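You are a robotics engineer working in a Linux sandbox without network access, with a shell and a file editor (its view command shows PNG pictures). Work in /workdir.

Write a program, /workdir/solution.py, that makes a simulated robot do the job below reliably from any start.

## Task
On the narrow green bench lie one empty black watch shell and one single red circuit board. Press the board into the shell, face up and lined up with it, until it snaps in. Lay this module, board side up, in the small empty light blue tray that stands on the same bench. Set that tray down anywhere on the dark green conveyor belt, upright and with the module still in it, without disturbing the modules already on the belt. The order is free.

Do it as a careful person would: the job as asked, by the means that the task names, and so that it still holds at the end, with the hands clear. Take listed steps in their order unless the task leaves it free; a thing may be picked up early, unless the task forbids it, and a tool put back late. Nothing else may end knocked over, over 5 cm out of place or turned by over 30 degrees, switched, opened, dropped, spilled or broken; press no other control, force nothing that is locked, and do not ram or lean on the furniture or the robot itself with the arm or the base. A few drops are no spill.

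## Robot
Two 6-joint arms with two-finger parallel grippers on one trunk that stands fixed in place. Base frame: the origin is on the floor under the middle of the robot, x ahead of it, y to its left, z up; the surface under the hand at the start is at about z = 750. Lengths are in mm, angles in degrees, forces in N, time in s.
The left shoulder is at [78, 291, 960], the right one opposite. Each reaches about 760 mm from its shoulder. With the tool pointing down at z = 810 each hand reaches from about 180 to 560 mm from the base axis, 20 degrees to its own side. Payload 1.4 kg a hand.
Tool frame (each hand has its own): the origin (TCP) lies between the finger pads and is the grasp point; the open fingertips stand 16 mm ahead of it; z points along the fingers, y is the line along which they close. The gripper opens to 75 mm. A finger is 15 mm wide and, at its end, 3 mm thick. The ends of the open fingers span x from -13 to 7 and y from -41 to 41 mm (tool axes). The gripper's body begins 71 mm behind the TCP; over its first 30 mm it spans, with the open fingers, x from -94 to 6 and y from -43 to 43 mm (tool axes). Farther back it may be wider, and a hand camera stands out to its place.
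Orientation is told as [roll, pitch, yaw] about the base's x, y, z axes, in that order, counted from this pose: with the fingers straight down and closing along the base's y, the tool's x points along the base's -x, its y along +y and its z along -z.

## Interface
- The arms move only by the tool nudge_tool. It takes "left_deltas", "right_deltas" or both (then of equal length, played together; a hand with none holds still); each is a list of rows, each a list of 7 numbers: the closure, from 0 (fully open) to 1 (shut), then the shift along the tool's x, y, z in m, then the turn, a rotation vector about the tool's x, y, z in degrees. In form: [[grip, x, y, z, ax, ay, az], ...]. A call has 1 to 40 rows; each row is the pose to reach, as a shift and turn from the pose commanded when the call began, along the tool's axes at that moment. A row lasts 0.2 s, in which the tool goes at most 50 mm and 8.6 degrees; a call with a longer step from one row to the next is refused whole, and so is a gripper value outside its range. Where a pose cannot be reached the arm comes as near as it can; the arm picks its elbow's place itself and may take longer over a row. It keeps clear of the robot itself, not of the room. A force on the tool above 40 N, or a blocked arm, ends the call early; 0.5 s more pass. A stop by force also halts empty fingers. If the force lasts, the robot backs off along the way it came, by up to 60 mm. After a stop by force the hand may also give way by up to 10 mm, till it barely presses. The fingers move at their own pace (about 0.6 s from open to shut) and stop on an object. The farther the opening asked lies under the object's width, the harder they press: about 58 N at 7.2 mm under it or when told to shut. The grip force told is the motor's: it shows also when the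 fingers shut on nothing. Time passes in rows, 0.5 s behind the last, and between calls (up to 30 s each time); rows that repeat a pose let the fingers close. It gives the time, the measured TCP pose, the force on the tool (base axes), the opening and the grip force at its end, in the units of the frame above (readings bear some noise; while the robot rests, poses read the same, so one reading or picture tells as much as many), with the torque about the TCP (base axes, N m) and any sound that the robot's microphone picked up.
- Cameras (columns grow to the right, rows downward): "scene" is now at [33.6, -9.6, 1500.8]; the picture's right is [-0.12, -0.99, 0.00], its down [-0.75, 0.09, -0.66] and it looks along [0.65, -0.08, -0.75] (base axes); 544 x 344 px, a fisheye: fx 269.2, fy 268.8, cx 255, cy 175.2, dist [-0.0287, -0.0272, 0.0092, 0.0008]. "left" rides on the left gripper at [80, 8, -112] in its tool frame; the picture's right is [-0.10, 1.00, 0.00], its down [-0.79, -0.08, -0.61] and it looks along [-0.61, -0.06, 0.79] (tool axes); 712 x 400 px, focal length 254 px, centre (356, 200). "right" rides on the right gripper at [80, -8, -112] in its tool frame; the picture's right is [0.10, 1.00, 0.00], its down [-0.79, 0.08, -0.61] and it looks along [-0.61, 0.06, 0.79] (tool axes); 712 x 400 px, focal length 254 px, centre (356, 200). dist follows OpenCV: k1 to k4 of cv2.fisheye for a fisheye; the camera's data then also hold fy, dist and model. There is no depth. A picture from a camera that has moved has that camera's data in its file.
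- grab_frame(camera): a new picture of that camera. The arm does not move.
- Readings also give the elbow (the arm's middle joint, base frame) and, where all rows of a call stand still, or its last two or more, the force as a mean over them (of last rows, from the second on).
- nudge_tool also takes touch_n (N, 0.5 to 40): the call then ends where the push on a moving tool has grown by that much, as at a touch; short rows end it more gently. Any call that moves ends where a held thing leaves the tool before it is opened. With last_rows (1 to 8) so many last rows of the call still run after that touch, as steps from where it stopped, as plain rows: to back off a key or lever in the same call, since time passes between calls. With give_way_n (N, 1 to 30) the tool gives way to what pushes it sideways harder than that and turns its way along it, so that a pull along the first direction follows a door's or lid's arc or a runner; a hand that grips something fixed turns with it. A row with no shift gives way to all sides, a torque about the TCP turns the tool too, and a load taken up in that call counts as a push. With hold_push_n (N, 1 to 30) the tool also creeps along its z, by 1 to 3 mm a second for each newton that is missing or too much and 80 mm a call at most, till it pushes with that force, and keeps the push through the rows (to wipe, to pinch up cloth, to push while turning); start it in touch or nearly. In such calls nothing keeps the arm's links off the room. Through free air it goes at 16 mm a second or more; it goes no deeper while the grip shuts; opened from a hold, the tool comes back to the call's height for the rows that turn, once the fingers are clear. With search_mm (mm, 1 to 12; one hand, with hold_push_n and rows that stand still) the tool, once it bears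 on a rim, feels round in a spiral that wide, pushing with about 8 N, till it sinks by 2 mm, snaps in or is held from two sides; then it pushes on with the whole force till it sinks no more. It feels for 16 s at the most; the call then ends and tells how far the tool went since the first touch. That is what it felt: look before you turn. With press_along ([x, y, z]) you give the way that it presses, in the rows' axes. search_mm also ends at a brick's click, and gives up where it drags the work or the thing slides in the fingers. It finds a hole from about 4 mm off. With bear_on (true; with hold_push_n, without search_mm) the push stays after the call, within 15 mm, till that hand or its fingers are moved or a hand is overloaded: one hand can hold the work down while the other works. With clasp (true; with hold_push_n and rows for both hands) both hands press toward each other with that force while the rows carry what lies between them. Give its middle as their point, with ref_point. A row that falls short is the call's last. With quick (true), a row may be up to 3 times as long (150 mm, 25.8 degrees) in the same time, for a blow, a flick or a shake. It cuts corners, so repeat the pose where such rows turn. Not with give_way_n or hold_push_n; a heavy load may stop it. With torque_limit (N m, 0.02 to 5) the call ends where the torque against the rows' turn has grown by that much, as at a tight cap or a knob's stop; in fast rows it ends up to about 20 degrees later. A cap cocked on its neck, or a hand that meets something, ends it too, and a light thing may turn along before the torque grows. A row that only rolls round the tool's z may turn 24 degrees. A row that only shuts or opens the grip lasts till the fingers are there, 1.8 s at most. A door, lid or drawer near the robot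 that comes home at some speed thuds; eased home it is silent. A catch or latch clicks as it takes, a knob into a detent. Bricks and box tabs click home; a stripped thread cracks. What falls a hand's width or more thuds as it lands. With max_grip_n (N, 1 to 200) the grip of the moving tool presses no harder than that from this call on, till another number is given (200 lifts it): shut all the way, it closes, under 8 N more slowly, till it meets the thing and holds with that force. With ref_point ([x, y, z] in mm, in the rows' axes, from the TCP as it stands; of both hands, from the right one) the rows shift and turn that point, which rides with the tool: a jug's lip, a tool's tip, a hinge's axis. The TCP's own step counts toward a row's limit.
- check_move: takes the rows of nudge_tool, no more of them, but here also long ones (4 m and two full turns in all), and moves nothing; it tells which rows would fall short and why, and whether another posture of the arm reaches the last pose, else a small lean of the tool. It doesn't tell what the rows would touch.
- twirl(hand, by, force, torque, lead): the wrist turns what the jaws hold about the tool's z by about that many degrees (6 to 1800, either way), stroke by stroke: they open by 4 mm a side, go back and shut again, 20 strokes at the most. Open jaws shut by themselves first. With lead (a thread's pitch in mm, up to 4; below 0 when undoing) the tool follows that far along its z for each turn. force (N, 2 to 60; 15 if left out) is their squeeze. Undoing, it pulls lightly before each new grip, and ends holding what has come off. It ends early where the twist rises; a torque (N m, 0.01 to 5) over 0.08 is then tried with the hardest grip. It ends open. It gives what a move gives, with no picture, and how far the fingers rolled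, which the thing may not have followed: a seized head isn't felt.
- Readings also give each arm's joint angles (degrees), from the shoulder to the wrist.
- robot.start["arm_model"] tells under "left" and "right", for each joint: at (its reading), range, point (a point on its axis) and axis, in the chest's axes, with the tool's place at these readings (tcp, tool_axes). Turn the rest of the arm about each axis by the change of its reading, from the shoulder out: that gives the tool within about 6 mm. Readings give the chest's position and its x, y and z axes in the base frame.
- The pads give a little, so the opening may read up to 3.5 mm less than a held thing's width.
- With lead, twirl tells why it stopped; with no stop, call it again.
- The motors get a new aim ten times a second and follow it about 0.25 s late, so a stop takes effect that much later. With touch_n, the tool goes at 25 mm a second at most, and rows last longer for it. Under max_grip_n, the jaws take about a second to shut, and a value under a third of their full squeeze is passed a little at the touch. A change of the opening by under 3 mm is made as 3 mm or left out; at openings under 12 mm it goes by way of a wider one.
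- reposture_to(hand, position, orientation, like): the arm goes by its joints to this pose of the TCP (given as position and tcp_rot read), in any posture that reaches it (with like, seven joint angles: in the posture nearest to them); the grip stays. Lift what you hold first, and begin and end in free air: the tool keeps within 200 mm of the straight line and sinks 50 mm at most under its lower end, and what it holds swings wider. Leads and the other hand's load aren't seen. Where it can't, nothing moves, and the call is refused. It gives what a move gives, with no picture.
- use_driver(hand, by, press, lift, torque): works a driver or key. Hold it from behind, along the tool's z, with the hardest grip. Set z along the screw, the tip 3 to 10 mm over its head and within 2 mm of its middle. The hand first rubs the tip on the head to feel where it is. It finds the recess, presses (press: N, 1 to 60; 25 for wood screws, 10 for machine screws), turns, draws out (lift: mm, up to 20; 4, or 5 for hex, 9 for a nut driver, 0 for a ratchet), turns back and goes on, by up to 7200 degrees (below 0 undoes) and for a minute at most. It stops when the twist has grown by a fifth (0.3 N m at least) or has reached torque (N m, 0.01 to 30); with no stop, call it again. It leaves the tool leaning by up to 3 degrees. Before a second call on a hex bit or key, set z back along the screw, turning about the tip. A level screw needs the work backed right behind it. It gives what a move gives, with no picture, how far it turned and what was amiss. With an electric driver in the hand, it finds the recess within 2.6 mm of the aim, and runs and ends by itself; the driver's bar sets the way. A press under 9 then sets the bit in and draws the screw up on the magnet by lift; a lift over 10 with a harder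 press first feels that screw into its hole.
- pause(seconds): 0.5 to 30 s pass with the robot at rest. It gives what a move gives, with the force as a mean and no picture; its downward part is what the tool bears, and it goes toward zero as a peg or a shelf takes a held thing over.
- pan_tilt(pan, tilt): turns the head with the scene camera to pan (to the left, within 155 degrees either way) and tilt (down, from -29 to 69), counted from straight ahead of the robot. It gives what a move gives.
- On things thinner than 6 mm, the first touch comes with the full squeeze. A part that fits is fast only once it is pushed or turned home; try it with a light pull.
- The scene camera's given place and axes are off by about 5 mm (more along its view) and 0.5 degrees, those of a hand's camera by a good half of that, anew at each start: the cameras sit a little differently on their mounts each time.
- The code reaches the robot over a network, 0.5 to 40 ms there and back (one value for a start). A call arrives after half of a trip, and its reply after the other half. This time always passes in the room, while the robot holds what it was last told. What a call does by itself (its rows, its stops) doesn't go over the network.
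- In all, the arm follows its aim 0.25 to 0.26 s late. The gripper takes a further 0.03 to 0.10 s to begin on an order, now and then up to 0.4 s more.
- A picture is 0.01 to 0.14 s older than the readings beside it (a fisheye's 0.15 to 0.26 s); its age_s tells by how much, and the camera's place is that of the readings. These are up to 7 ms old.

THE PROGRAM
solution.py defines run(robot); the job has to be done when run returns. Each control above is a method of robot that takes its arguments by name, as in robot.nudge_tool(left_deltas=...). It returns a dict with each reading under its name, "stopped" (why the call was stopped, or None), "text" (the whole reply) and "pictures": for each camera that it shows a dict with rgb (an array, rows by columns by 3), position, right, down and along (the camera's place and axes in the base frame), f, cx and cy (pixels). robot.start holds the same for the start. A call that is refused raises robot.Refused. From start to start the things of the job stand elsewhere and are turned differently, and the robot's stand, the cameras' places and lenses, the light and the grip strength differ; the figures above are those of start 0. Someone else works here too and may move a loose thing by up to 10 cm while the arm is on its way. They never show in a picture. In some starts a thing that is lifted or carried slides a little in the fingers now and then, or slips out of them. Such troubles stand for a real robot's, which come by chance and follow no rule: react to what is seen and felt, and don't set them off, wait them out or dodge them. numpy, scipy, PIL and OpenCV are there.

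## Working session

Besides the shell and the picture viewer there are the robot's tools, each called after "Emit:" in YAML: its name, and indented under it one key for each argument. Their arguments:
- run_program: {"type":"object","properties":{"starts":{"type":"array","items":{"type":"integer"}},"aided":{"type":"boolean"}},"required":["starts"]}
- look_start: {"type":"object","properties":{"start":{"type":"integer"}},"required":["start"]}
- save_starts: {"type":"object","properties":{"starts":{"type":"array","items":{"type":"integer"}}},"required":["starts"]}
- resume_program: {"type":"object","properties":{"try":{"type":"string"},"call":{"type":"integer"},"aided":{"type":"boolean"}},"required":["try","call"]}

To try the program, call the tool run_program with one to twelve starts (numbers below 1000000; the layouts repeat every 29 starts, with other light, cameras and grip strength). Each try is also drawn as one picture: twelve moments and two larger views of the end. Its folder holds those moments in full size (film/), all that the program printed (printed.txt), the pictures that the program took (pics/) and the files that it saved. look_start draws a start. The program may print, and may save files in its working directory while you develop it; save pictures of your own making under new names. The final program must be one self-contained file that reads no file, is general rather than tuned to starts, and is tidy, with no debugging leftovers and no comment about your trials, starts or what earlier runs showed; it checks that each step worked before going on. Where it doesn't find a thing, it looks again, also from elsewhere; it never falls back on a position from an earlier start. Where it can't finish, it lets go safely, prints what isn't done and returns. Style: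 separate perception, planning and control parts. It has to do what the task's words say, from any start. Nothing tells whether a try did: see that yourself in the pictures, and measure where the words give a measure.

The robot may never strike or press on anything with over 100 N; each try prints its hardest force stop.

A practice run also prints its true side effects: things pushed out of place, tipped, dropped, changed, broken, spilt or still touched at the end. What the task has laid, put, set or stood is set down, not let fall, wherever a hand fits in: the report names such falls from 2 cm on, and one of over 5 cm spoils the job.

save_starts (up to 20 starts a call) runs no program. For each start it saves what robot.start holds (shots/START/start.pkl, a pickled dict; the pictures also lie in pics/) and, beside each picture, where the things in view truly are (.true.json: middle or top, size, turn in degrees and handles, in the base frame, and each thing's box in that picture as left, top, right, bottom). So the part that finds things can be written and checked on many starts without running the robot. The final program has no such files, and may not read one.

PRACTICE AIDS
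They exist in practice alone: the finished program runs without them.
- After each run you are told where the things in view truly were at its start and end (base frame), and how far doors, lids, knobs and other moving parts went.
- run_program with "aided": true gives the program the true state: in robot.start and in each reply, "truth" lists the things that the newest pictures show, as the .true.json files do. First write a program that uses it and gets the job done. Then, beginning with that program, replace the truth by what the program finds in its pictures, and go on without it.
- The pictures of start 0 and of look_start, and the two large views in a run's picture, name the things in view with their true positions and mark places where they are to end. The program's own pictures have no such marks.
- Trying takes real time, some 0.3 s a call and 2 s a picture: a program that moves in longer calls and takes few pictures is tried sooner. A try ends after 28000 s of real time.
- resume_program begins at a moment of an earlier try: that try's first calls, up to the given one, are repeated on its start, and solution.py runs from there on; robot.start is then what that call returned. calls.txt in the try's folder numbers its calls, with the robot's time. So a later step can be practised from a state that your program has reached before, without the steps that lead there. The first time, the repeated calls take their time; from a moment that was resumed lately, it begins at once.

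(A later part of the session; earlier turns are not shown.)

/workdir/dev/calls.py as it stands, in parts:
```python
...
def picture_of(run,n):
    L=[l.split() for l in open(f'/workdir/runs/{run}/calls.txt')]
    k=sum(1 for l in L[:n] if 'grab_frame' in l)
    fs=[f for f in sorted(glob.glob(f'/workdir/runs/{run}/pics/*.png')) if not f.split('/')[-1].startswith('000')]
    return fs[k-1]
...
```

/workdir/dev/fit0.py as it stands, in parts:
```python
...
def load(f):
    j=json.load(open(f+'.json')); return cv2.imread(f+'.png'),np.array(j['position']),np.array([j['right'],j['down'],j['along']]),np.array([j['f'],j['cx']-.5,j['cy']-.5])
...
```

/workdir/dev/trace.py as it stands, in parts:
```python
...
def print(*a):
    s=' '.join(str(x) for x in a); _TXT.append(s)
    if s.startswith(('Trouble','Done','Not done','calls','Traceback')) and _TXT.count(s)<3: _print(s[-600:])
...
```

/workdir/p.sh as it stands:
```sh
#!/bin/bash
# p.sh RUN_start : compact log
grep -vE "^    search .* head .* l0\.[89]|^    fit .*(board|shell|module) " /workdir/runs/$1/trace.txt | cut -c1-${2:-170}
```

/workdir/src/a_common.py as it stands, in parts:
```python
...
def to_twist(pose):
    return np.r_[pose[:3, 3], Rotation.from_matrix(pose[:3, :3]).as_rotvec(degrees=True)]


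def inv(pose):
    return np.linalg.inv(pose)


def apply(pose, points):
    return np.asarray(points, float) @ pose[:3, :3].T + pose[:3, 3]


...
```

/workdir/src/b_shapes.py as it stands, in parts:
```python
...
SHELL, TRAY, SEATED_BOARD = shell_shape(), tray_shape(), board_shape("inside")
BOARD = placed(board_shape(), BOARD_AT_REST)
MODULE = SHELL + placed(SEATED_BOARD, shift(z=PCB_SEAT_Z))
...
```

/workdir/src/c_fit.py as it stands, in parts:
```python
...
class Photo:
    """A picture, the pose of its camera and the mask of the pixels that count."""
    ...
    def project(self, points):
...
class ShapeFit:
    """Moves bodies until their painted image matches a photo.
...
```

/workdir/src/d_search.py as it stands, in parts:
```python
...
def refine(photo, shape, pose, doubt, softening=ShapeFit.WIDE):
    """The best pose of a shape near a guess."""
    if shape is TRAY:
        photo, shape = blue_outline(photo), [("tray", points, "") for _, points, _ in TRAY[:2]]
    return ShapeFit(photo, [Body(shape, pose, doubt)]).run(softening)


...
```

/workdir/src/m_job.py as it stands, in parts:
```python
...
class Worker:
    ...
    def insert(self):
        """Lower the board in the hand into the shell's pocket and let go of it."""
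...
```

```bash
cd /workdir; ./p.sh 021_start6 150 | sed -n '/pick tray/,$p' | head -70; echo ======; sed -n '/lay_in_tray/,/set_down/p' runs/021_start8/trace.txt | cut -c1-170 | head -80
```

```text
>> 170 t178 pick tray left  ule[326, 182, 759]/-81/0 ray[336, 160, 774]/99/0 ard[336, 170, 761]/-81/0
    slide 175 (322.3,137.3,750.0 t0.0,0.0 y-87.0) 0.86
    fit 175 tray (327.7,143.9,743.2 t-0.6,3.7 y-82.7) moved [-6.4  5.7 -6.8  0.2 -3.7  4.3] m0.15
    fit 177 tray (327.2,144.7,742.2 t-0.4,3.9 y-82.8) moved [-0.9 -0.4 -1.  -0.2 -0.2 -0.1] m0.12
    fit 179 tray (324.3,144.0,745.1 t1.7,4.0 y-83.0) moved [ 0.6 -2.9  2.9 -2.1  0.2 -0.2] m0.14
    shut 180 5.9
    fit 182 tray (318.2,142.4,762.8 t2.7,4.7 y-84.0) moved [ 0.5 -3.4  1.6  0.  -0.2 -1.3] m0.14
Trouble: the tray did not come up with the hand
>> 182 t194 recover ule[320, 180, 774]/-82/1 ray[330, 158, 789]/98/1 ard[329, 168, 776]/-81/1
    fit 183 tray (316.3,141.5,765.3 t4.4,4.9 y-83.9) moved [ 0.9 -2.1  2.3 -1.8  0.   0.1] m0.14
>> 184 t196 set_down  ule[320, 180, 774]/-82/1 ray[330, 158, 789]/98/1 ard[329, 168, 776]/-81/1
    touch True 10.1 [0.1, -1.4, 4.2]
    release tray ule[323, 179, 762]/-59/5 ray[339, 162, 778]/121/5 ard[336, 172, 765]/-59/5
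>> 198 t208 survey ule[323, 179, 762]/-59/5 ray[339, 162, 778]/121/5 ard[336, 172, 765]/-59/5
>> 202 t215 carry tray left (624.7,0.0,746.0 t0.0,0.0 y-140.0) c0.29 ule[324, 180, 759]/-59/0 ray[341, 163, 774]/121/0 ard[336, 172, 765]/-59/5
>> 202 t215 pick tray left  ule[324, 180, 759]/-59/0 ray[341, 163, 774]/121/0 ard[336, 172, 765]/-59/5
    slide 206 (333.6,142.0,750.0 t0.0,0.0 y-67.0) 0.85
    fit 206 tray (334.3,148.9,741.5 t-1.3,3.0 y-60.4) moved [-6.   3.3 -8.5 -0.1 -3.2  6.6] m0.13
    fit 208 tray (333.6,149.8,739.5 t-1.3,3.1 y-60.6) moved [-1.3 -0.2 -2.  -0.1 -0.1 -0.2] m0.12
    fit 210 tray (332.0,149.3,743.7 t1.2,4.6 y-60.7) moved [-0.1 -1.6  4.2 -2.9 -0.1 -0.1] m0.14
    shut 211 5.6
    fit 213 tray (326.6,146.4,761.6 t0.5,5.3 y-62.0) moved [ 0.1 -3.6  1.4  0.8 -0.7 -1.6] m0.15
Trouble: the tray did not come up with the hand
>> 213 t230 recover ule[320, 177, 774]/-60/1 ray[337, 160, 790]/120/1 ard[333, 169, 777]/-60/1
    fit 214 tray (324.5,145.6,764.2 t2.2,6.3 y-62.0) moved [-0.1 -2.4  2.6 -1.9 -0.  -0.1] m0.15
>> 215 t231 set_down  ule[320, 177, 774]/-60/1 ray[337, 160, 790]/120/1 ard[333, 169, 777]/-60/1
    touch True 5.9 [-0.4, 0.4, 1.8]
    release tray ule[321, 176, 766]/-58/5 ray[339, 159, 781]/122/5 ard[335, 169, 768]/-58/5
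>> 224 t239 survey ule[321, 176, 766]/-58/5 ray[339, 159, 781]/122/5 ard[335, 169, 768]/-58/5
>> 228 t246 carry tray left (624.7,0.0,746.0 t0.0,0.0 y-140.0) c0.29 ule[322, 177, 759]/-58/0 ray[340, 161, 774]/122/0 ard[335, 169, 768]/-58/5
>> 228 t246 pick tray left  ule[322, 177, 759]/-58/0 ray[340, 161, 774]/122/0 ard[335, 169, 768]/-58/5
    slide 232 (329.8,142.0,750.0 t0.0,0.0 y-60.0) 0.85
    fit 232 tray (332.2,146.3,742.3 t-0.4,3.1 y-58.9) moved [-2.5  4.2 -7.7 -1.2 -2.9  1.1] m0.14
    fit 234 tray (331.5,147.7,739.6 t-0.8,3.2 y-59.1) moved [-1.7  0.2 -2.5  0.3 -0.3 -0.2] m0.12
    fit 236 tray (329.5,145.9,743.7 t1.2,4.6 y-59.4) moved [ 0.8 -2.6  4.  -2.5 -0.2 -0.4] m0.14
    shut 237 5.9
    fit 239 tray (324.1,142.5,762.7 t1.6,5.6 y-59.8) moved [-0.2 -3.2  2.5  0.2 -0.4 -0.6] m0.14
Trouble: the tray did not come up with the hand
>> 239 t260 recover ule[317, 173, 774]/-58/0 ray[335, 158, 790]/122/0 ard[330, 166, 777]/-58/0
    fit 240 tray (322.0,141.1,765.9 t3.5,6.6 y-59.7) moved [ 0.4 -2.7  3.  -2.2  0.   0. ] m0.15
>> 241 t261 set_down  ule[317, 173, 774]/-58/0 ray[335, 158, 790]/122/0 ard[330, 166, 777]/-58/0
    touch True 6.2 [1.2, -0.4, 4.6]
    release tray ule[323, 181, 763]/-60/7 ray[340, 164, 779]/120/7 ard[336, 173, 766]/-60/7
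>> 254 t273 survey ule[323, 181, 763]/-60/7 ray[340, 164, 779]/120/7 ard[336, 173, 766]/-60/7
>> 258 t280 carry tray left (624.7,0.0,746.0 t0.0,0.0 y-140.0) c0.30 ule[324, 181, 759]/-60/0 ray[342, 166, 774]/120/0 ard[336, 173, 766]/-60/7
>> 258 t280 pick tray left  ule[324, 181, 759]/-60/0 ray[342, 166, 774]/120/0 ard[336, 173, 766]/-60/7
    slide 262 (333.6,145.9,750.0 t0.0,0.0 y-60.0) 0.84
    fit 262 tray (334.2,150.4,742.8 t-0.3,3.6 y-61.0) moved [-3.7  2.8 -7.2 -1.5 -3.3 -1. ] m0.14
    fit 264 tray (333.9,152.1,740.4 t-0.7,3.3 y-60.9) moved [-1.7  0.6 -2.3  0.5  0.1  0.1] m0.12
    fit 266 tray (332.1,150.2,743.8 t1.1,4.5 y-61.4) moved [ 1.  -2.6  3.3 -2.1 -0.2 -0.5] m0.14
    shut 267 5.9
    fit 269 tray (329.0,148.4,762.5 t0.7,5.4 y-62.2) moved [-0.3 -2.5  2.5  0.4 -0.8 -1. ] m0.14
    route left (593.9,37.1,803.1 t24.8,-0.0 y46.7) 24 e11
    fit 273 tray (618.1,3.7,764.4 t4.9,-0.4 y-140.8) moved [ 1.9 -2.7  1.  -2.6 -2.8 -1. ] m0.15
>> 273 t300 set_down  ule[634, 31, 760]/-138/4 ray[624, 9, 776]/42/4 ard[630, 17, 762]/-138/4
    touch True 1.7 [-1.6, 1.8, 3.4]
    release tray ule[641, 30, 754]/-138/0 ray[629, 9, 770]/43/0 ard[636, 16, 757]/-137/0
>> 282 t308 survey ule[641, 30, 754]/-138/0 ray[629, 9, 770]/43/0 ard[636, 16, 757]/-137/0
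    route left (200.0,460.0,960.0 t0.0,0.0 y-150.0) 45 e12
Done: the tray stands on the belt with the module in it.
calls 287 t 320.2 cpu 31
======
>> 74 t73 lay_in_tray left (425.0,165.0,754.0 t0.0,0.0 y70.0) c0.27 ule[324, -47, 755]/143/0 ray[410, 177, 774]/-110/0 ard[309, -45, 758]/143/0
>> 74 t73 pick module left  ule[324, -47, 755]/143/0 ray[410, 177, 774]/-110/0 ard[309, -45, 758]/143/0
    mount [ 5.92  2.2  -4.17]
    search 88 hand module (318.8,-55.1,750.0 t0.0,0.0 y140.0) l0.94
    fit 88 module (319.8,-54.1,750.8 t0.9,3.1 y142.6) moved [-0.1 -1.4  0.8  3.   1.2  2.6] m0.56
    fit 90 module (319.1,-54.6,749.6 t0.8,3.0 y142.5) moved [ 0.3  0.7 -1.2 -0.2  0.1 -0.1] m0.61
    fit 92 module (320.3,-54.8,749.8 t0.2,3.3 y142.6) moved [-1.1 -0.6  0.2 -0.1  0.6  0. ] m0.48
    fit 94 module (325.7,-57.7,744.4 t-0.6,3.4 y142.8) moved [-5.8 -1.2 -5.5 -0.4  0.7  0.2] m0.56
Trouble: the fingers did not get round the module
>> 94 t98 recover ule[325, -47, 755]/144/0 ray[410, 177, 774]/-110/0 ard[310, -45, 757]/143/0
>> 94 t98 survey ule[325, -47, 755]/144/0 ray[410, 177, 774]/-110/0 ard[310, -45, 757]/143/0
    search 98 head tray (422.9,188.6,750.0 t0.0,0.0 y-110.0) l0.94
    search 98 head tray (423.7,181.7,750.0 t0.0,0.0 y-110.0) l0.94
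    search 98 head module (400.4,243.0,754.0 t0.0,0.0 y110.0) l0.66
    search 98 head module (336.0,-45.0,750.0 t0.0,0.0 y140.0) l0.94
>> 98 t106 lay_in_tray left (422.4,194.5,754.0 t0.0,0.0 y-110.0) c0.27 ule[325, -47, 755]/144/0 ray[410, 177, 774]/-110/0 ard[310, -45, 757]/143/0
>> 98 t106 pick module left  ule[325, -47, 755]/144/0 ray[410, 177, 774]/-110/0 ard[310, -45, 757]/143/0
    search 103 hand module (318.8,-55.6,750.0 t0.0,0.0 y140.0) l0.93
    fit 103 module (319.1,-55.5,750.7 t0.6,3.2 y142.6) moved [-0.1 -0.2  0.7  2.9  1.5  2.6] m0.53
    fit 105 module (319.5,-54.9,750.5 t1.0,3.2 y142.6) moved [ 0.  -0.8 -0.2  0.2 -0.3 -0. ] m0.61
    fit 107 module (324.7,-58.2,744.6 t-0.4,3.5 y142.8) moved [-6.  -0.9 -6.  -0.6  1.3  0.1] m0.53
    fit 109 module (326.0,-57.0,744.2 t-0.2,3.5 y142.8) moved [-0.4 -1.7 -0.4  0.1 -0.2  0.1] m0.47
Trouble: the fingers did not get round the module
>> 109 t120 recover ule[325, -47, 755]/144/0 ray[410, 177, 774]/-110/0 ard[310, -45, 757]/143/0
>> 109 t120 survey ule[325, -47, 755]/144/0 ray[410, 177, 774]/-110/0 ard[310, -45, 757]/143/0
    search 113 head tray (422.9,188.6,750.0 t0.0,0.0 y-110.0) l0.94
    search 113 head tray (423.7,181.7,750.0 t0.0,0.0 y-110.0) l0.94
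    search 113 head module (400.4,243.0,754.0 t0.0,0.0 y110.0) l0.66
    search 113 head module (336.0,-45.0,750.0 t0.0,0.0 y140.0) l0.94
>> 113 t128 lay_in_tray left (422.4,194.5,754.0 t0.0,0.0 y-110.0) c0.27 ule[325, -47, 755]/144/0 ray[410, 177, 774]/-110/0 ard[310, -45, 757]/143/0
>> 113 t128 pick module left  ule[325, -47, 755]/144/0 ray[410, 177, 774]/-110/0 ard[310, -45, 757]/143/0
    search 118 hand module (318.8,-56.9,750.0 t0.0,0.0 y140.0) l0.94
    fit 118 module (319.3,-55.9,750.3 t0.4,3.2 y142.6) moved [ 0.3 -1.   0.3  2.7  1.7  2.5] m0.52
    fit 120 module (319.0,-55.0,748.7 t0.7,3.0 y142.8) moved [ 0.8 -0.6 -1.6  0.1 -0.3  0.3] m0.58
    fit 122 module (321.3,-54.6,749.4 t0.2,3.7 y142.7) moved [-1.6 -1.7  0.7  0.2  0.8 -0.2] m0.48
    fit 124 module (322.3,-53.3,749.2 t0.6,3.5 y142.9) moved [ 0.  -1.6 -0.1  0.1 -0.5  0.2] m0.39
Trouble: the fingers did not get round the module
>> 124 t141 recover ule[325, -47, 755]/144/0 ray[410, 177, 774]/-110/0 ard[310, -45, 757]/143/0
>> 124 t141 survey ule[325, -47, 755]/144/0 ray[410, 177, 774]/-110/0 ard[310, -45, 757]/143/0
    search 128 head tray (422.9,188.6,750.0 t0.0,0.0 y-110.0) l0.94
    search 128 head tray (423.7,181.7,750.0 t0.0,0.0 y-110.0) l0.93
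    search 128 head module (400.4,243.0,754.0 t0.0,0.0 y110.0) l0.66
    search 128 head module (336.0,-45.0,750.0 t0.0,0.0 y140.0) l0.94
>> 128 t150 lay_in_tray left (422.4,194.5,754.0 t0.0,0.0 y-110.0) c0.27 ule[325, -47, 755]/144/0 ray[410, 177, 774]/-110/0 ard[310, -45, 757]/143/0
>> 128 t150 pick module left  ule[325, -47, 755]/144/0 ray[410, 177, 774]/-110/0 ard[310, -45, 757]/143/0
    search 133 hand module (318.8,-55.6,750.0 t0.0,0.0 y140.0) l0.94
    fit 133 module (318.9,-55.1,751.5 t0.9,2.7 y142.5) moved [ 0.3 -0.4  1.5  2.6  1.   2.5] m0.51
    fit 135 module (319.7,-55.5,749.9 t0.5,3.2 y142.7) moved [-0.9 -0.2 -1.6  0.1  0.6  0.1] m0.57
    fit 137 module (319.9,-54.9,750.1 t1.0,3.9 y142.6) moved [ 0.2 -0.6  0.3  0.9  0.1 -0. ] m0.39
    fit 139 module (323.0,-53.8,748.6 t-0.1,3.7 y143.1) moved [-1.8 -2.8 -1.4 -0.8  0.7  0.5] m0.49
    shut 140 16.1
    fit 142 module (322.7,-51.4,766.8 t2.0,2.2 y143.5) moved [-0.7 -1.1  0.7  0.1 -2.2  0.5] m0.63
    fit 146 module (422.1,198.5,807.8 t-0.2,-1.7 y-109.8) moved [-2.5 -0.  -2.6 -0.1  1.7  0.5] m0.72
    slide 146 (414.7,177.5,750.0 t0.0,0.0 y-110.0) 0.95
    fit 146 tray (409.8,172.8,748.5 t0.3,1.5 y-110.2) moved [ 6.1 -3.  -1.5  0.2 -1.5 -0.2] m0.02
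    fit 149 module (408.6,188.3,775.6 t-0.7,0.5 y-110.7) moved [-2.4 -0.  -2.9  0.8  1.4 -0.5] m0.69
    fit 149 tray (408.9,170.8,748.0 t0.3,1.5 y-110.4) moved [ 2.2 -0.1 -0.6  0.  -0.1 -0.3] m0.02
>> 149 t173 set_down  ule[407, 186, 789]/-110/1 ray[410, 177, 774]/-110/0 ard[410, 171, 791]/-110/1
```

```bash
cd /workdir; cat dev/calls.py; cat dev/ed.py; python3 dev/calls.py 2 2 180,20,520,260 021_start8 90 92 94 107 139 142
```

```text
# calls.py RUN cam n1 n2 ... : crop pictures by my call numbers (k-th grab_frame)
import sys,glob,cv2,numpy as np
def picture_of(run,n):
    L=[l.split() for l in open(f'/workdir/runs/{run}/calls.txt')]
    k=sum(1 for l in L[:n] if 'grab_frame' in l)
    fs=[f for f in sorted(glob.glob(f'/workdir/runs/{run}/pics/*.png')) if not f.split('/')[-1].startswith('000')]
    return fs[k-1]
if __name__=='__main__':
    cols,sc=int(sys.argv[1]),float(sys.argv[2]); x0,y0,x1,y1=map(int,sys.argv[3].split(',')); ims=[]
    for a in sys.argv[4:]:
        if '_start' in a: run=a; continue
        f=picture_of(run,int(a)); im=cv2.imread(f)[y0:y1,x0:x1]; im=cv2.resize(im,None,fx=sc,fy=sc,interpolation=cv2.INTER_CUBIC)
        cv2.putText(im,run[9:]+':'+a,(3,14),0,.5,(0,255,255)); ims.append(im)
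    H=max(i.shape[0] for i in ims); W=max(i.shape[1] for i in ims)
    ims=[np.pad(i,((0,H-i.shape[0]),(0,W-i.shape[1]),(0,0))) for i in ims]
    while len(ims)%cols: ims.append(ims[0]*0)
    cv2.imwrite('/workdir/pics/o.png',np.vstack([np.hstack(ims[i:i+cols]) for i in range(0,len(ims),cols)]))
def sub(f,a,b):
    f='/workdir/src/'+f if '/' not in f else f
    s=open(f).read(); assert s.count(a)==1,(f,s.count(a),a); open(f,'w').write(s.replace(a,b))
def between(f,a,b,new):
    f='/workdir/src/'+f if '/' not in f else f
    s=open(f).read(); assert s.count(a)==1,(f,s.count(a),a); i=s.index(a); j=s.index(b,i+1) if b else len(s); open(f,'w').write(s[:i]+new+s[j:])
```

View /workdir/pics/o.png

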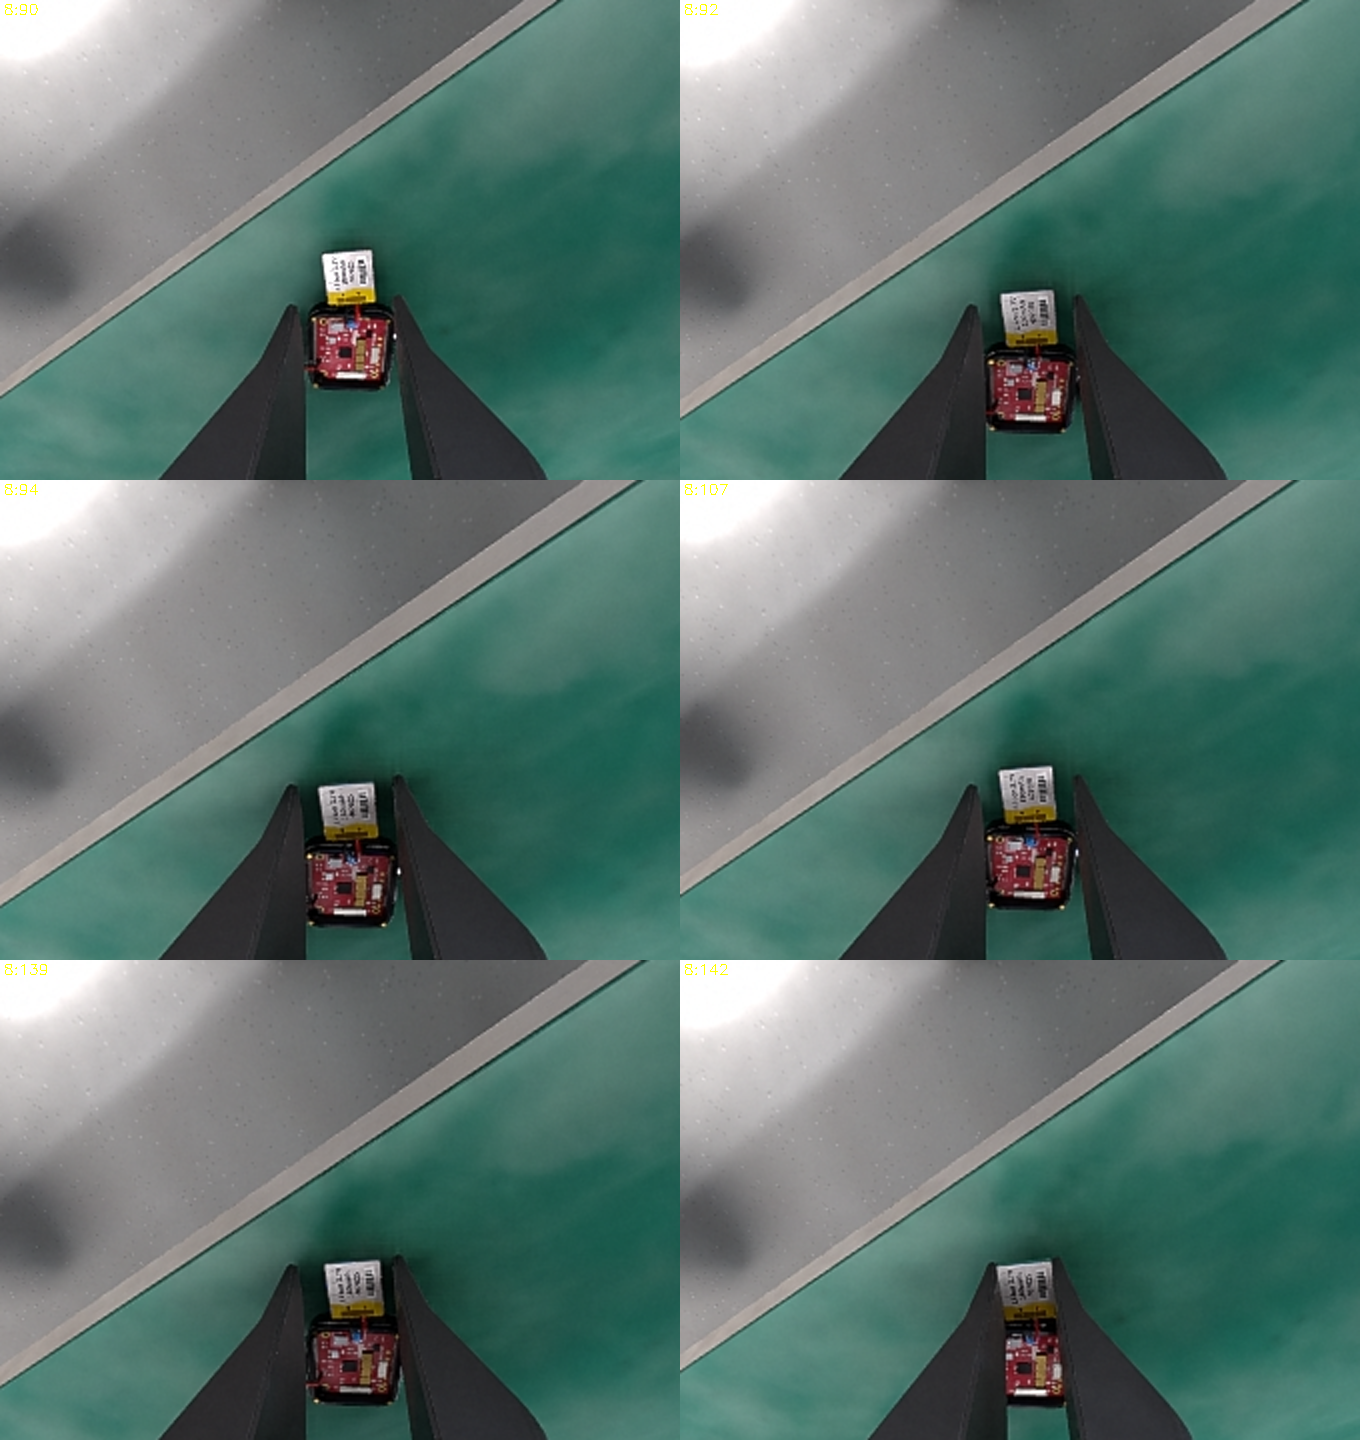

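```bash
cd /workdir; cat > dev/replay.py <<'EOF'
import sys,pickle,cv2,numpy as np,glob
sys.path.insert(0,'/workdir'); sys.path.insert(0,'/workdir/dev')
import importlib.util
src=''.join(open(f).read() for f in sorted(glob.glob('/workdir/src/[a-y]_*.py')))
open('/tmp/clean_sol.py','w').write(src); sys.path.insert(0,'/tmp')
from clean_sol import *
from calls import picture_of
np.set_printoptions(precision=2,suppress=True,linewidth=220)
SH={'shell':SHELL,'board':BOARD,'module':MODULE,'tray':TRAY}
def entries(run):
    for n,name,blob,prior,res,doubt in pickle.load(open(f'/workdir/runs/{run}/log.pkl','rb')):
        yield n,name,blob,prior,res,doubt
def photo_of(run,n,blob):
    pose,focal,centre,free=pickle.loads(blob)
    rgb=cv2.imread(picture_of(run,n))[...,::-1].copy()
    return Photo(rgb,pose,focal,centre,None,np.unpackbits(free)[:rgb.shape[0]*rgb.shape[1]].reshape(rgb.shape[:2])>0)
def overlay(ph,shape,poses,sc=2,box=None,cols=((0,255,255),(0,0,255),(255,0,255))):
    im=cv2.resize(ph.rgb[...,::-1].copy(),None,fx=sc,fy=sc,interpolation=cv2.INTER_CUBIC)
    m=cv2.resize(ph.free.astype(np.uint8),None,fx=sc,fy=sc,interpolation=cv2.INTER_NEAREST)
    im[m==0]=im[m==0]//2+np.array([60,0,60],np.uint8)
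    for pose,c in zip(poses,cols):
        for mat,pts,role in shape:
            if mat in('wall','rim','pcb','cell','lip','tray side','tray floor'):
                p=(ph.project(apply(pose,pts))+.5)*sc-.5
                cv2.polylines(im,[cv2.convexHull(np.round(np.clip(p,-5000,5000)*16).astype(np.int32))],True,c,1,cv2.LINE_AA,4)
    if box: im=im[box[1]*sc:box[3]*sc,box[0]*sc:box[2]*sc]
    return im
def sheet(ims,cols):
    while len(ims)%cols: ims.append(ims[0]*0)
    cv2.imwrite('/workdir/pics/o.png',np.vstack([np.hstack(ims[i:i+cols]) for i in range(0,len(ims),cols)]))
EOF
cat > dev/t20.py <<'EOF'
from replay import *
import time
ims=[]
for n,name,blob,prior,res,doubt in entries('021_start8'):
    if n in (90,92,94,105,107,109,120,122,124,135,137,139) and name=='module':
        ph=photo_of('021_start8',n,blob); out=[]
        for soft in (ShapeFit.WIDE,ShapeFit.NARROW,(2,2,1,1,0,0,0,0,0,0)):
            t=time.time(); r=refine(ph,MODULE,prior,doubt,soft); out.append(r.pose)
            print(n,len(soft),to_twist(inv(prior)@r.pose),'%.3f'%r.misfit,'%.2fs'%(time.time()-t))
        if n in(94,107,139): ims.append(overlay(ph,MODULE,[res,out[1]],4,(300,130,410,250)))
sheet(ims,3)
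EOF
cd dev; OMP_NUM_THREADS=1 python3 t20.py
```

```text
90 10 [ 0.28  0.7  -1.25 -0.16  0.07 -0.07] 0.608 0.29s
90 6 [-2.44  0.53 -4.46 -0.2   1.2   0.  ] 0.639 0.15s
90 10 [-0.39  0.66 -2.06 -0.09  0.47 -0.05] 0.611 0.26s
92 10 [-1.11 -0.56  0.21 -0.1   0.61  0.04] 0.483 0.28s
92 6 [-1.14 -0.56  0.17 -0.11  0.63  0.04] 0.483 0.16s
92 10 [-1.45 -0.58 -0.14 -0.14  0.78  0.04] 0.484 0.26s
94 10 [-5.83 -1.16 -5.46 -0.43  0.73  0.19] 0.556 0.30s
94 6 [-0.56 -0.71 -0.51  0.22  0.36  0.08] 0.532 0.16s
94 10 [-0.75 -0.73 -0.71  0.12  0.43  0.09] 0.532 0.26s
105 10 [ 0.04 -0.76 -0.21  0.18 -0.32 -0.01] 0.612 0.27s
105 6 [ 0.08 -0.76 -0.17  0.19 -0.35 -0.02] 0.612 0.16s
105 10 [-0.32 -0.79 -0.65  0.15 -0.11  0.  ] 0.613 0.25s
107 10 [-6.   -0.91 -5.96 -0.6   1.35  0.1 ] 0.531 0.27s
107 6 [-0.57 -0.49 -0.54  0.09  0.68  0.04] 0.501 0.15s
107 10 [-1.01 -0.52 -1.02  0.06  0.88  0.04] 0.502 0.25s
109 10 [-0.35 -1.71 -0.35  0.14 -0.22  0.08] 0.469 0.27s
109 6 [-1.32 -1.78 -1.38  0.03  0.59  0.23] 0.468 0.15s
109 10 [-0.83 -1.76 -0.89  0.03  0.23  0.16] 0.467 0.25s
120 10 [ 0.84 -0.61 -1.64  0.1  -0.31  0.28] 0.579 0.27s
120 6 [-5.36 -1.03 -8.92 -0.58  1.33  0.29] 0.640 0.15s
120 10 [-5.71 -1.06 -9.38 -0.53  1.73  0.3 ] 0.638 0.24s
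122 10 [-1.61 -1.68  0.74  0.22  0.8  -0.21] 0.477 0.27s
122 6 [-1.54 -1.68  0.79  0.19  0.78 -0.21] 0.477 0.16s
122 10 [-2.   -1.71  0.33  0.28  0.95 -0.18] 0.478 0.25s
124 10 [ 0.02 -1.65 -0.11  0.13 -0.49  0.23] 0.388 0.28s
124 6 [ 0.09 -1.64 -0.04  0.13 -0.52  0.23] 0.388 0.15s
124 10 [-0.31 -1.69 -0.45 -0.01 -0.4   0.23] 0.390 0.25s
135 10 [-0.88 -0.23 -1.6   0.15  0.62  0.14] 0.573 0.26s
135 6 [-0.88 -0.23 -1.59  0.15  0.62  0.14] 0.573 0.15s
135 10 [-1.11 -0.24 -1.89  0.12  0.73  0.11] 0.574 0.24s
137 10 [ 0.23 -0.62  0.25  0.89  0.07 -0.03] 0.395 0.28s
137 6 [ 0.31 -0.61  0.34  0.89  0.03 -0.03] 0.395 0.16s
137 10 [ 0.11 -0.64  0.13  0.82  0.09 -0.02] 0.395 0.26s
139 10 [-1.79 -2.81 -1.35 -0.81  0.7   0.46] 0.491 0.29s
139 6 [-1.83 -2.81 -1.39 -0.82  0.71  0.47] 0.491 0.18s
139 10 [-2.08 -2.84 -1.64 -0.84  0.81  0.46] 0.492 0.27s
```

View /workdir/pics/o.png

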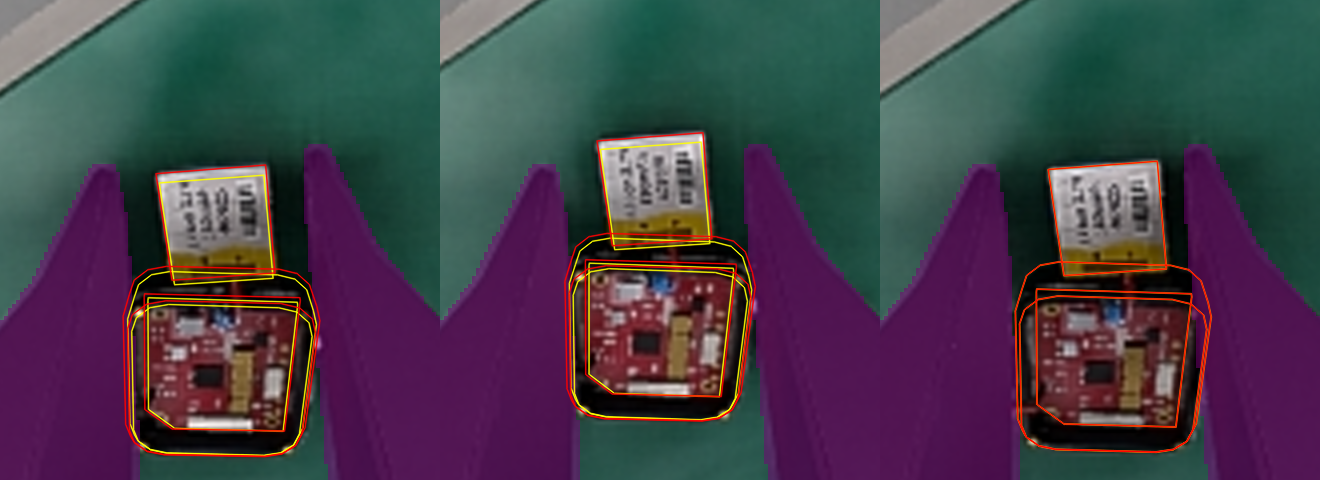

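```bash
cd /workdir/dev; cat > t21.py <<'EOF'
from replay import *
ims=[]
for run,ns in (('021_start6',(175,179,182,273)),('021_start9',range(270,300))):
  for n,name,blob,prior,res,doubt in entries(run):
    if n in ns and name=='tray':
        ph=photo_of(run,n,blob); ims.append(overlay(ph,TRAY,[res,prior],1)); print(run,n)
sheet(ims[:8],2)
EOF
OMP_NUM_THREADS=1 python3 t21.py; cd ..; for s in 12 7; do sed -n '/pick shell/,/Trouble/p' runs/021_start$s/trace.txt | head -14 | cut -c1-170; done; grep -B6 -A3 "Trouble: the tray is no" runs/021_start0/trace.txt | cut -c1-170
```

```text
021_start6 175
021_start6 179
021_start6 182
021_start6 273
021_start9 276
021_start9 278
021_start9 280
021_start9 283
021_start9 286
>> 6 t8 pick shell right  ule[349, -36, 755]/-165/0 ray[300, 101, 774]/-80/0
    mount [-0.89 -1.62 -0.08]
    search 17 hand shell (344.6,-36.5,750.0 t0.0,0.0 y-170.0) l0.93
    fit 17 shell (346.1,-36.2,746.5 t2.6,-1.1 y-166.3) moved [-1.5 -0.  -3.5 -1.6 -2.3  3.7] m0.30
    fit 19 shell (346.7,-35.4,744.4 t5.4,-1.2 y-164.9) moved [-0.8 -0.6 -2.1 -0.9 -2.7  1.3] m0.46
    fit 21 shell (347.9,-36.6,741.5 t12.4,1.4 y-163.9) moved [-1.1  1.6 -2.7  0.7 -7.5  0.6] m0.50
    fit 23 shell (346.5,-37.4,744.9 t13.8,1.7 y-165.0) moved [ 2.2  0.3  3.  -0.  -1.4 -1.1] m0.55
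    shut 24 32.3
    fit 26 shell (345.6,-39.7,753.6 t23.2,3.7 y-161.0) moved [-2.1  2.1 -8.4 -0.8 -9.6  3.5] m0.52
Trouble: the shell did not come up with the hand
>> 48 t53 pick shell right  ule[408, -31, 755]/-150/0 ray[300, 101, 774]/-80/0 ard[362, -127, 754]/90/2
    search 53 hand shell (404.7,-36.7,750.0 t0.0,0.0 y-150.0) l0.88
    fit 53 shell (402.6,-34.9,744.4 t2.5,0.6 y-150.9) moved [ 0.9 -2.6 -5.6 -0.7 -2.5 -0.9] m0.20
    fit 55 shell (403.2,-34.2,745.0 t2.2,1.3 y-151.0) moved [-0.8 -0.2  0.7  0.8 -0.1 -0.1] m0.20
>> 6 t8 pick shell right  ule[316, -192, 755]/-156/0 ray[309, -18, 774]/102/0
    mount [-2.99  1.41  3.59]
    search 17 hand shell (316.2,-186.4,750.0 t0.0,0.0 y-150.0) l0.90
    fit 17 shell (317.0,-187.8,746.2 t-3.1,-0.5 y-150.7) moved [-0.   1.6 -3.8  1.1  3.  -0.7] m0.15
    fit 19 shell (320.1,-194.3,734.2 t-2.9,-0.5 y-156.2) moved [  1.2   7.  -12.1  -0.1  -0.2  -5.5] m0.09
    fit 21 shell (321.8,-200.0,731.5 t-3.3,-0.8 y-155.0) moved [ 0.8  5.9 -2.7 -0.1  0.5  1.2] m0.06
    fit 23 shell (323.4,-204.8,728.0 t-3.2,-1.7 y-153.5) moved [ 0.9  5.  -3.5 -0.9  0.3  1.5] m0.05
Trouble: the fingers did not get round the shell
>> 26 t33 pick shell right  ule[274, -281, 755]/-154/0 ray[309, -18, 774]/102/0 ard[362, -277, 754]/90/2
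    search 30 hand shell (273.5,-280.9,750.0 t0.0,0.0 y-150.0) l0.89
    fit 30 shell (274.5,-283.1,744.3 t-2.8,1.2 y-149.0) moved [ 0.2  2.5 -5.7  2.5  1.9  1. ] m0.15
    fit 32 shell (273.4,-282.2,745.5 t-2.7,0.6 y-148.8) moved [ 0.5 -1.3  1.3 -0.5  0.2  0.1] m0.20
    fit 34 shell (273.4,-282.5,743.2 t-1.7,-5.6 y-148.7) moved [ 0.1  0.2 -2.3 -5.9  2.3  0.2] m0.38
    fit 36 shell (273.3,-284.3,741.2 t-5.0,-4.1 y-148.6) moved [ 1.2  1.6 -1.8  3.   2.1  0.2] m0.38
    fit 30 shell (318.3,-30.2,768.6 t-6.5,-3.6 y30.0) moved [ 1.4 -0.  -1.5 -0.4 -7.4 -0. ] m0.41
>> 30 t37 set_down  ule[315, -40, 775]/26/1 ray[349, 202, 774]/166/0 ard[362, -127, 754]/90/2
    touch True 11.7 [-1.5, 1.1, 4.4]
    release shell ule[315, -37, 758]/25/9 ray[349, 202, 774]/166/0 ard[362, -127, 754]/90/2
>> 42 t47 pick board right  ule[315, -37, 758]/25/9 ray[349, 202, 774]/166/0 ard[362, -127, 754]/90/2
    mount [ 0.22 -2.57  2.35]
Trouble: the tray is no longer where it was
>> 54 t68 recover ule[314, -37, 755]/26/0 ray[349, 202, 774]/166/0 ard[362, -127, 754]/90/2
>> 54 t68 survey ule[314, -37, 755]/26/0 ray[349, 202, 774]/166/0 ard[362, -127, 754]/90/2
    search 58 head tray (346.3,207.8,750.0 t0.0,0.0 y-10.0) l0.94
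```

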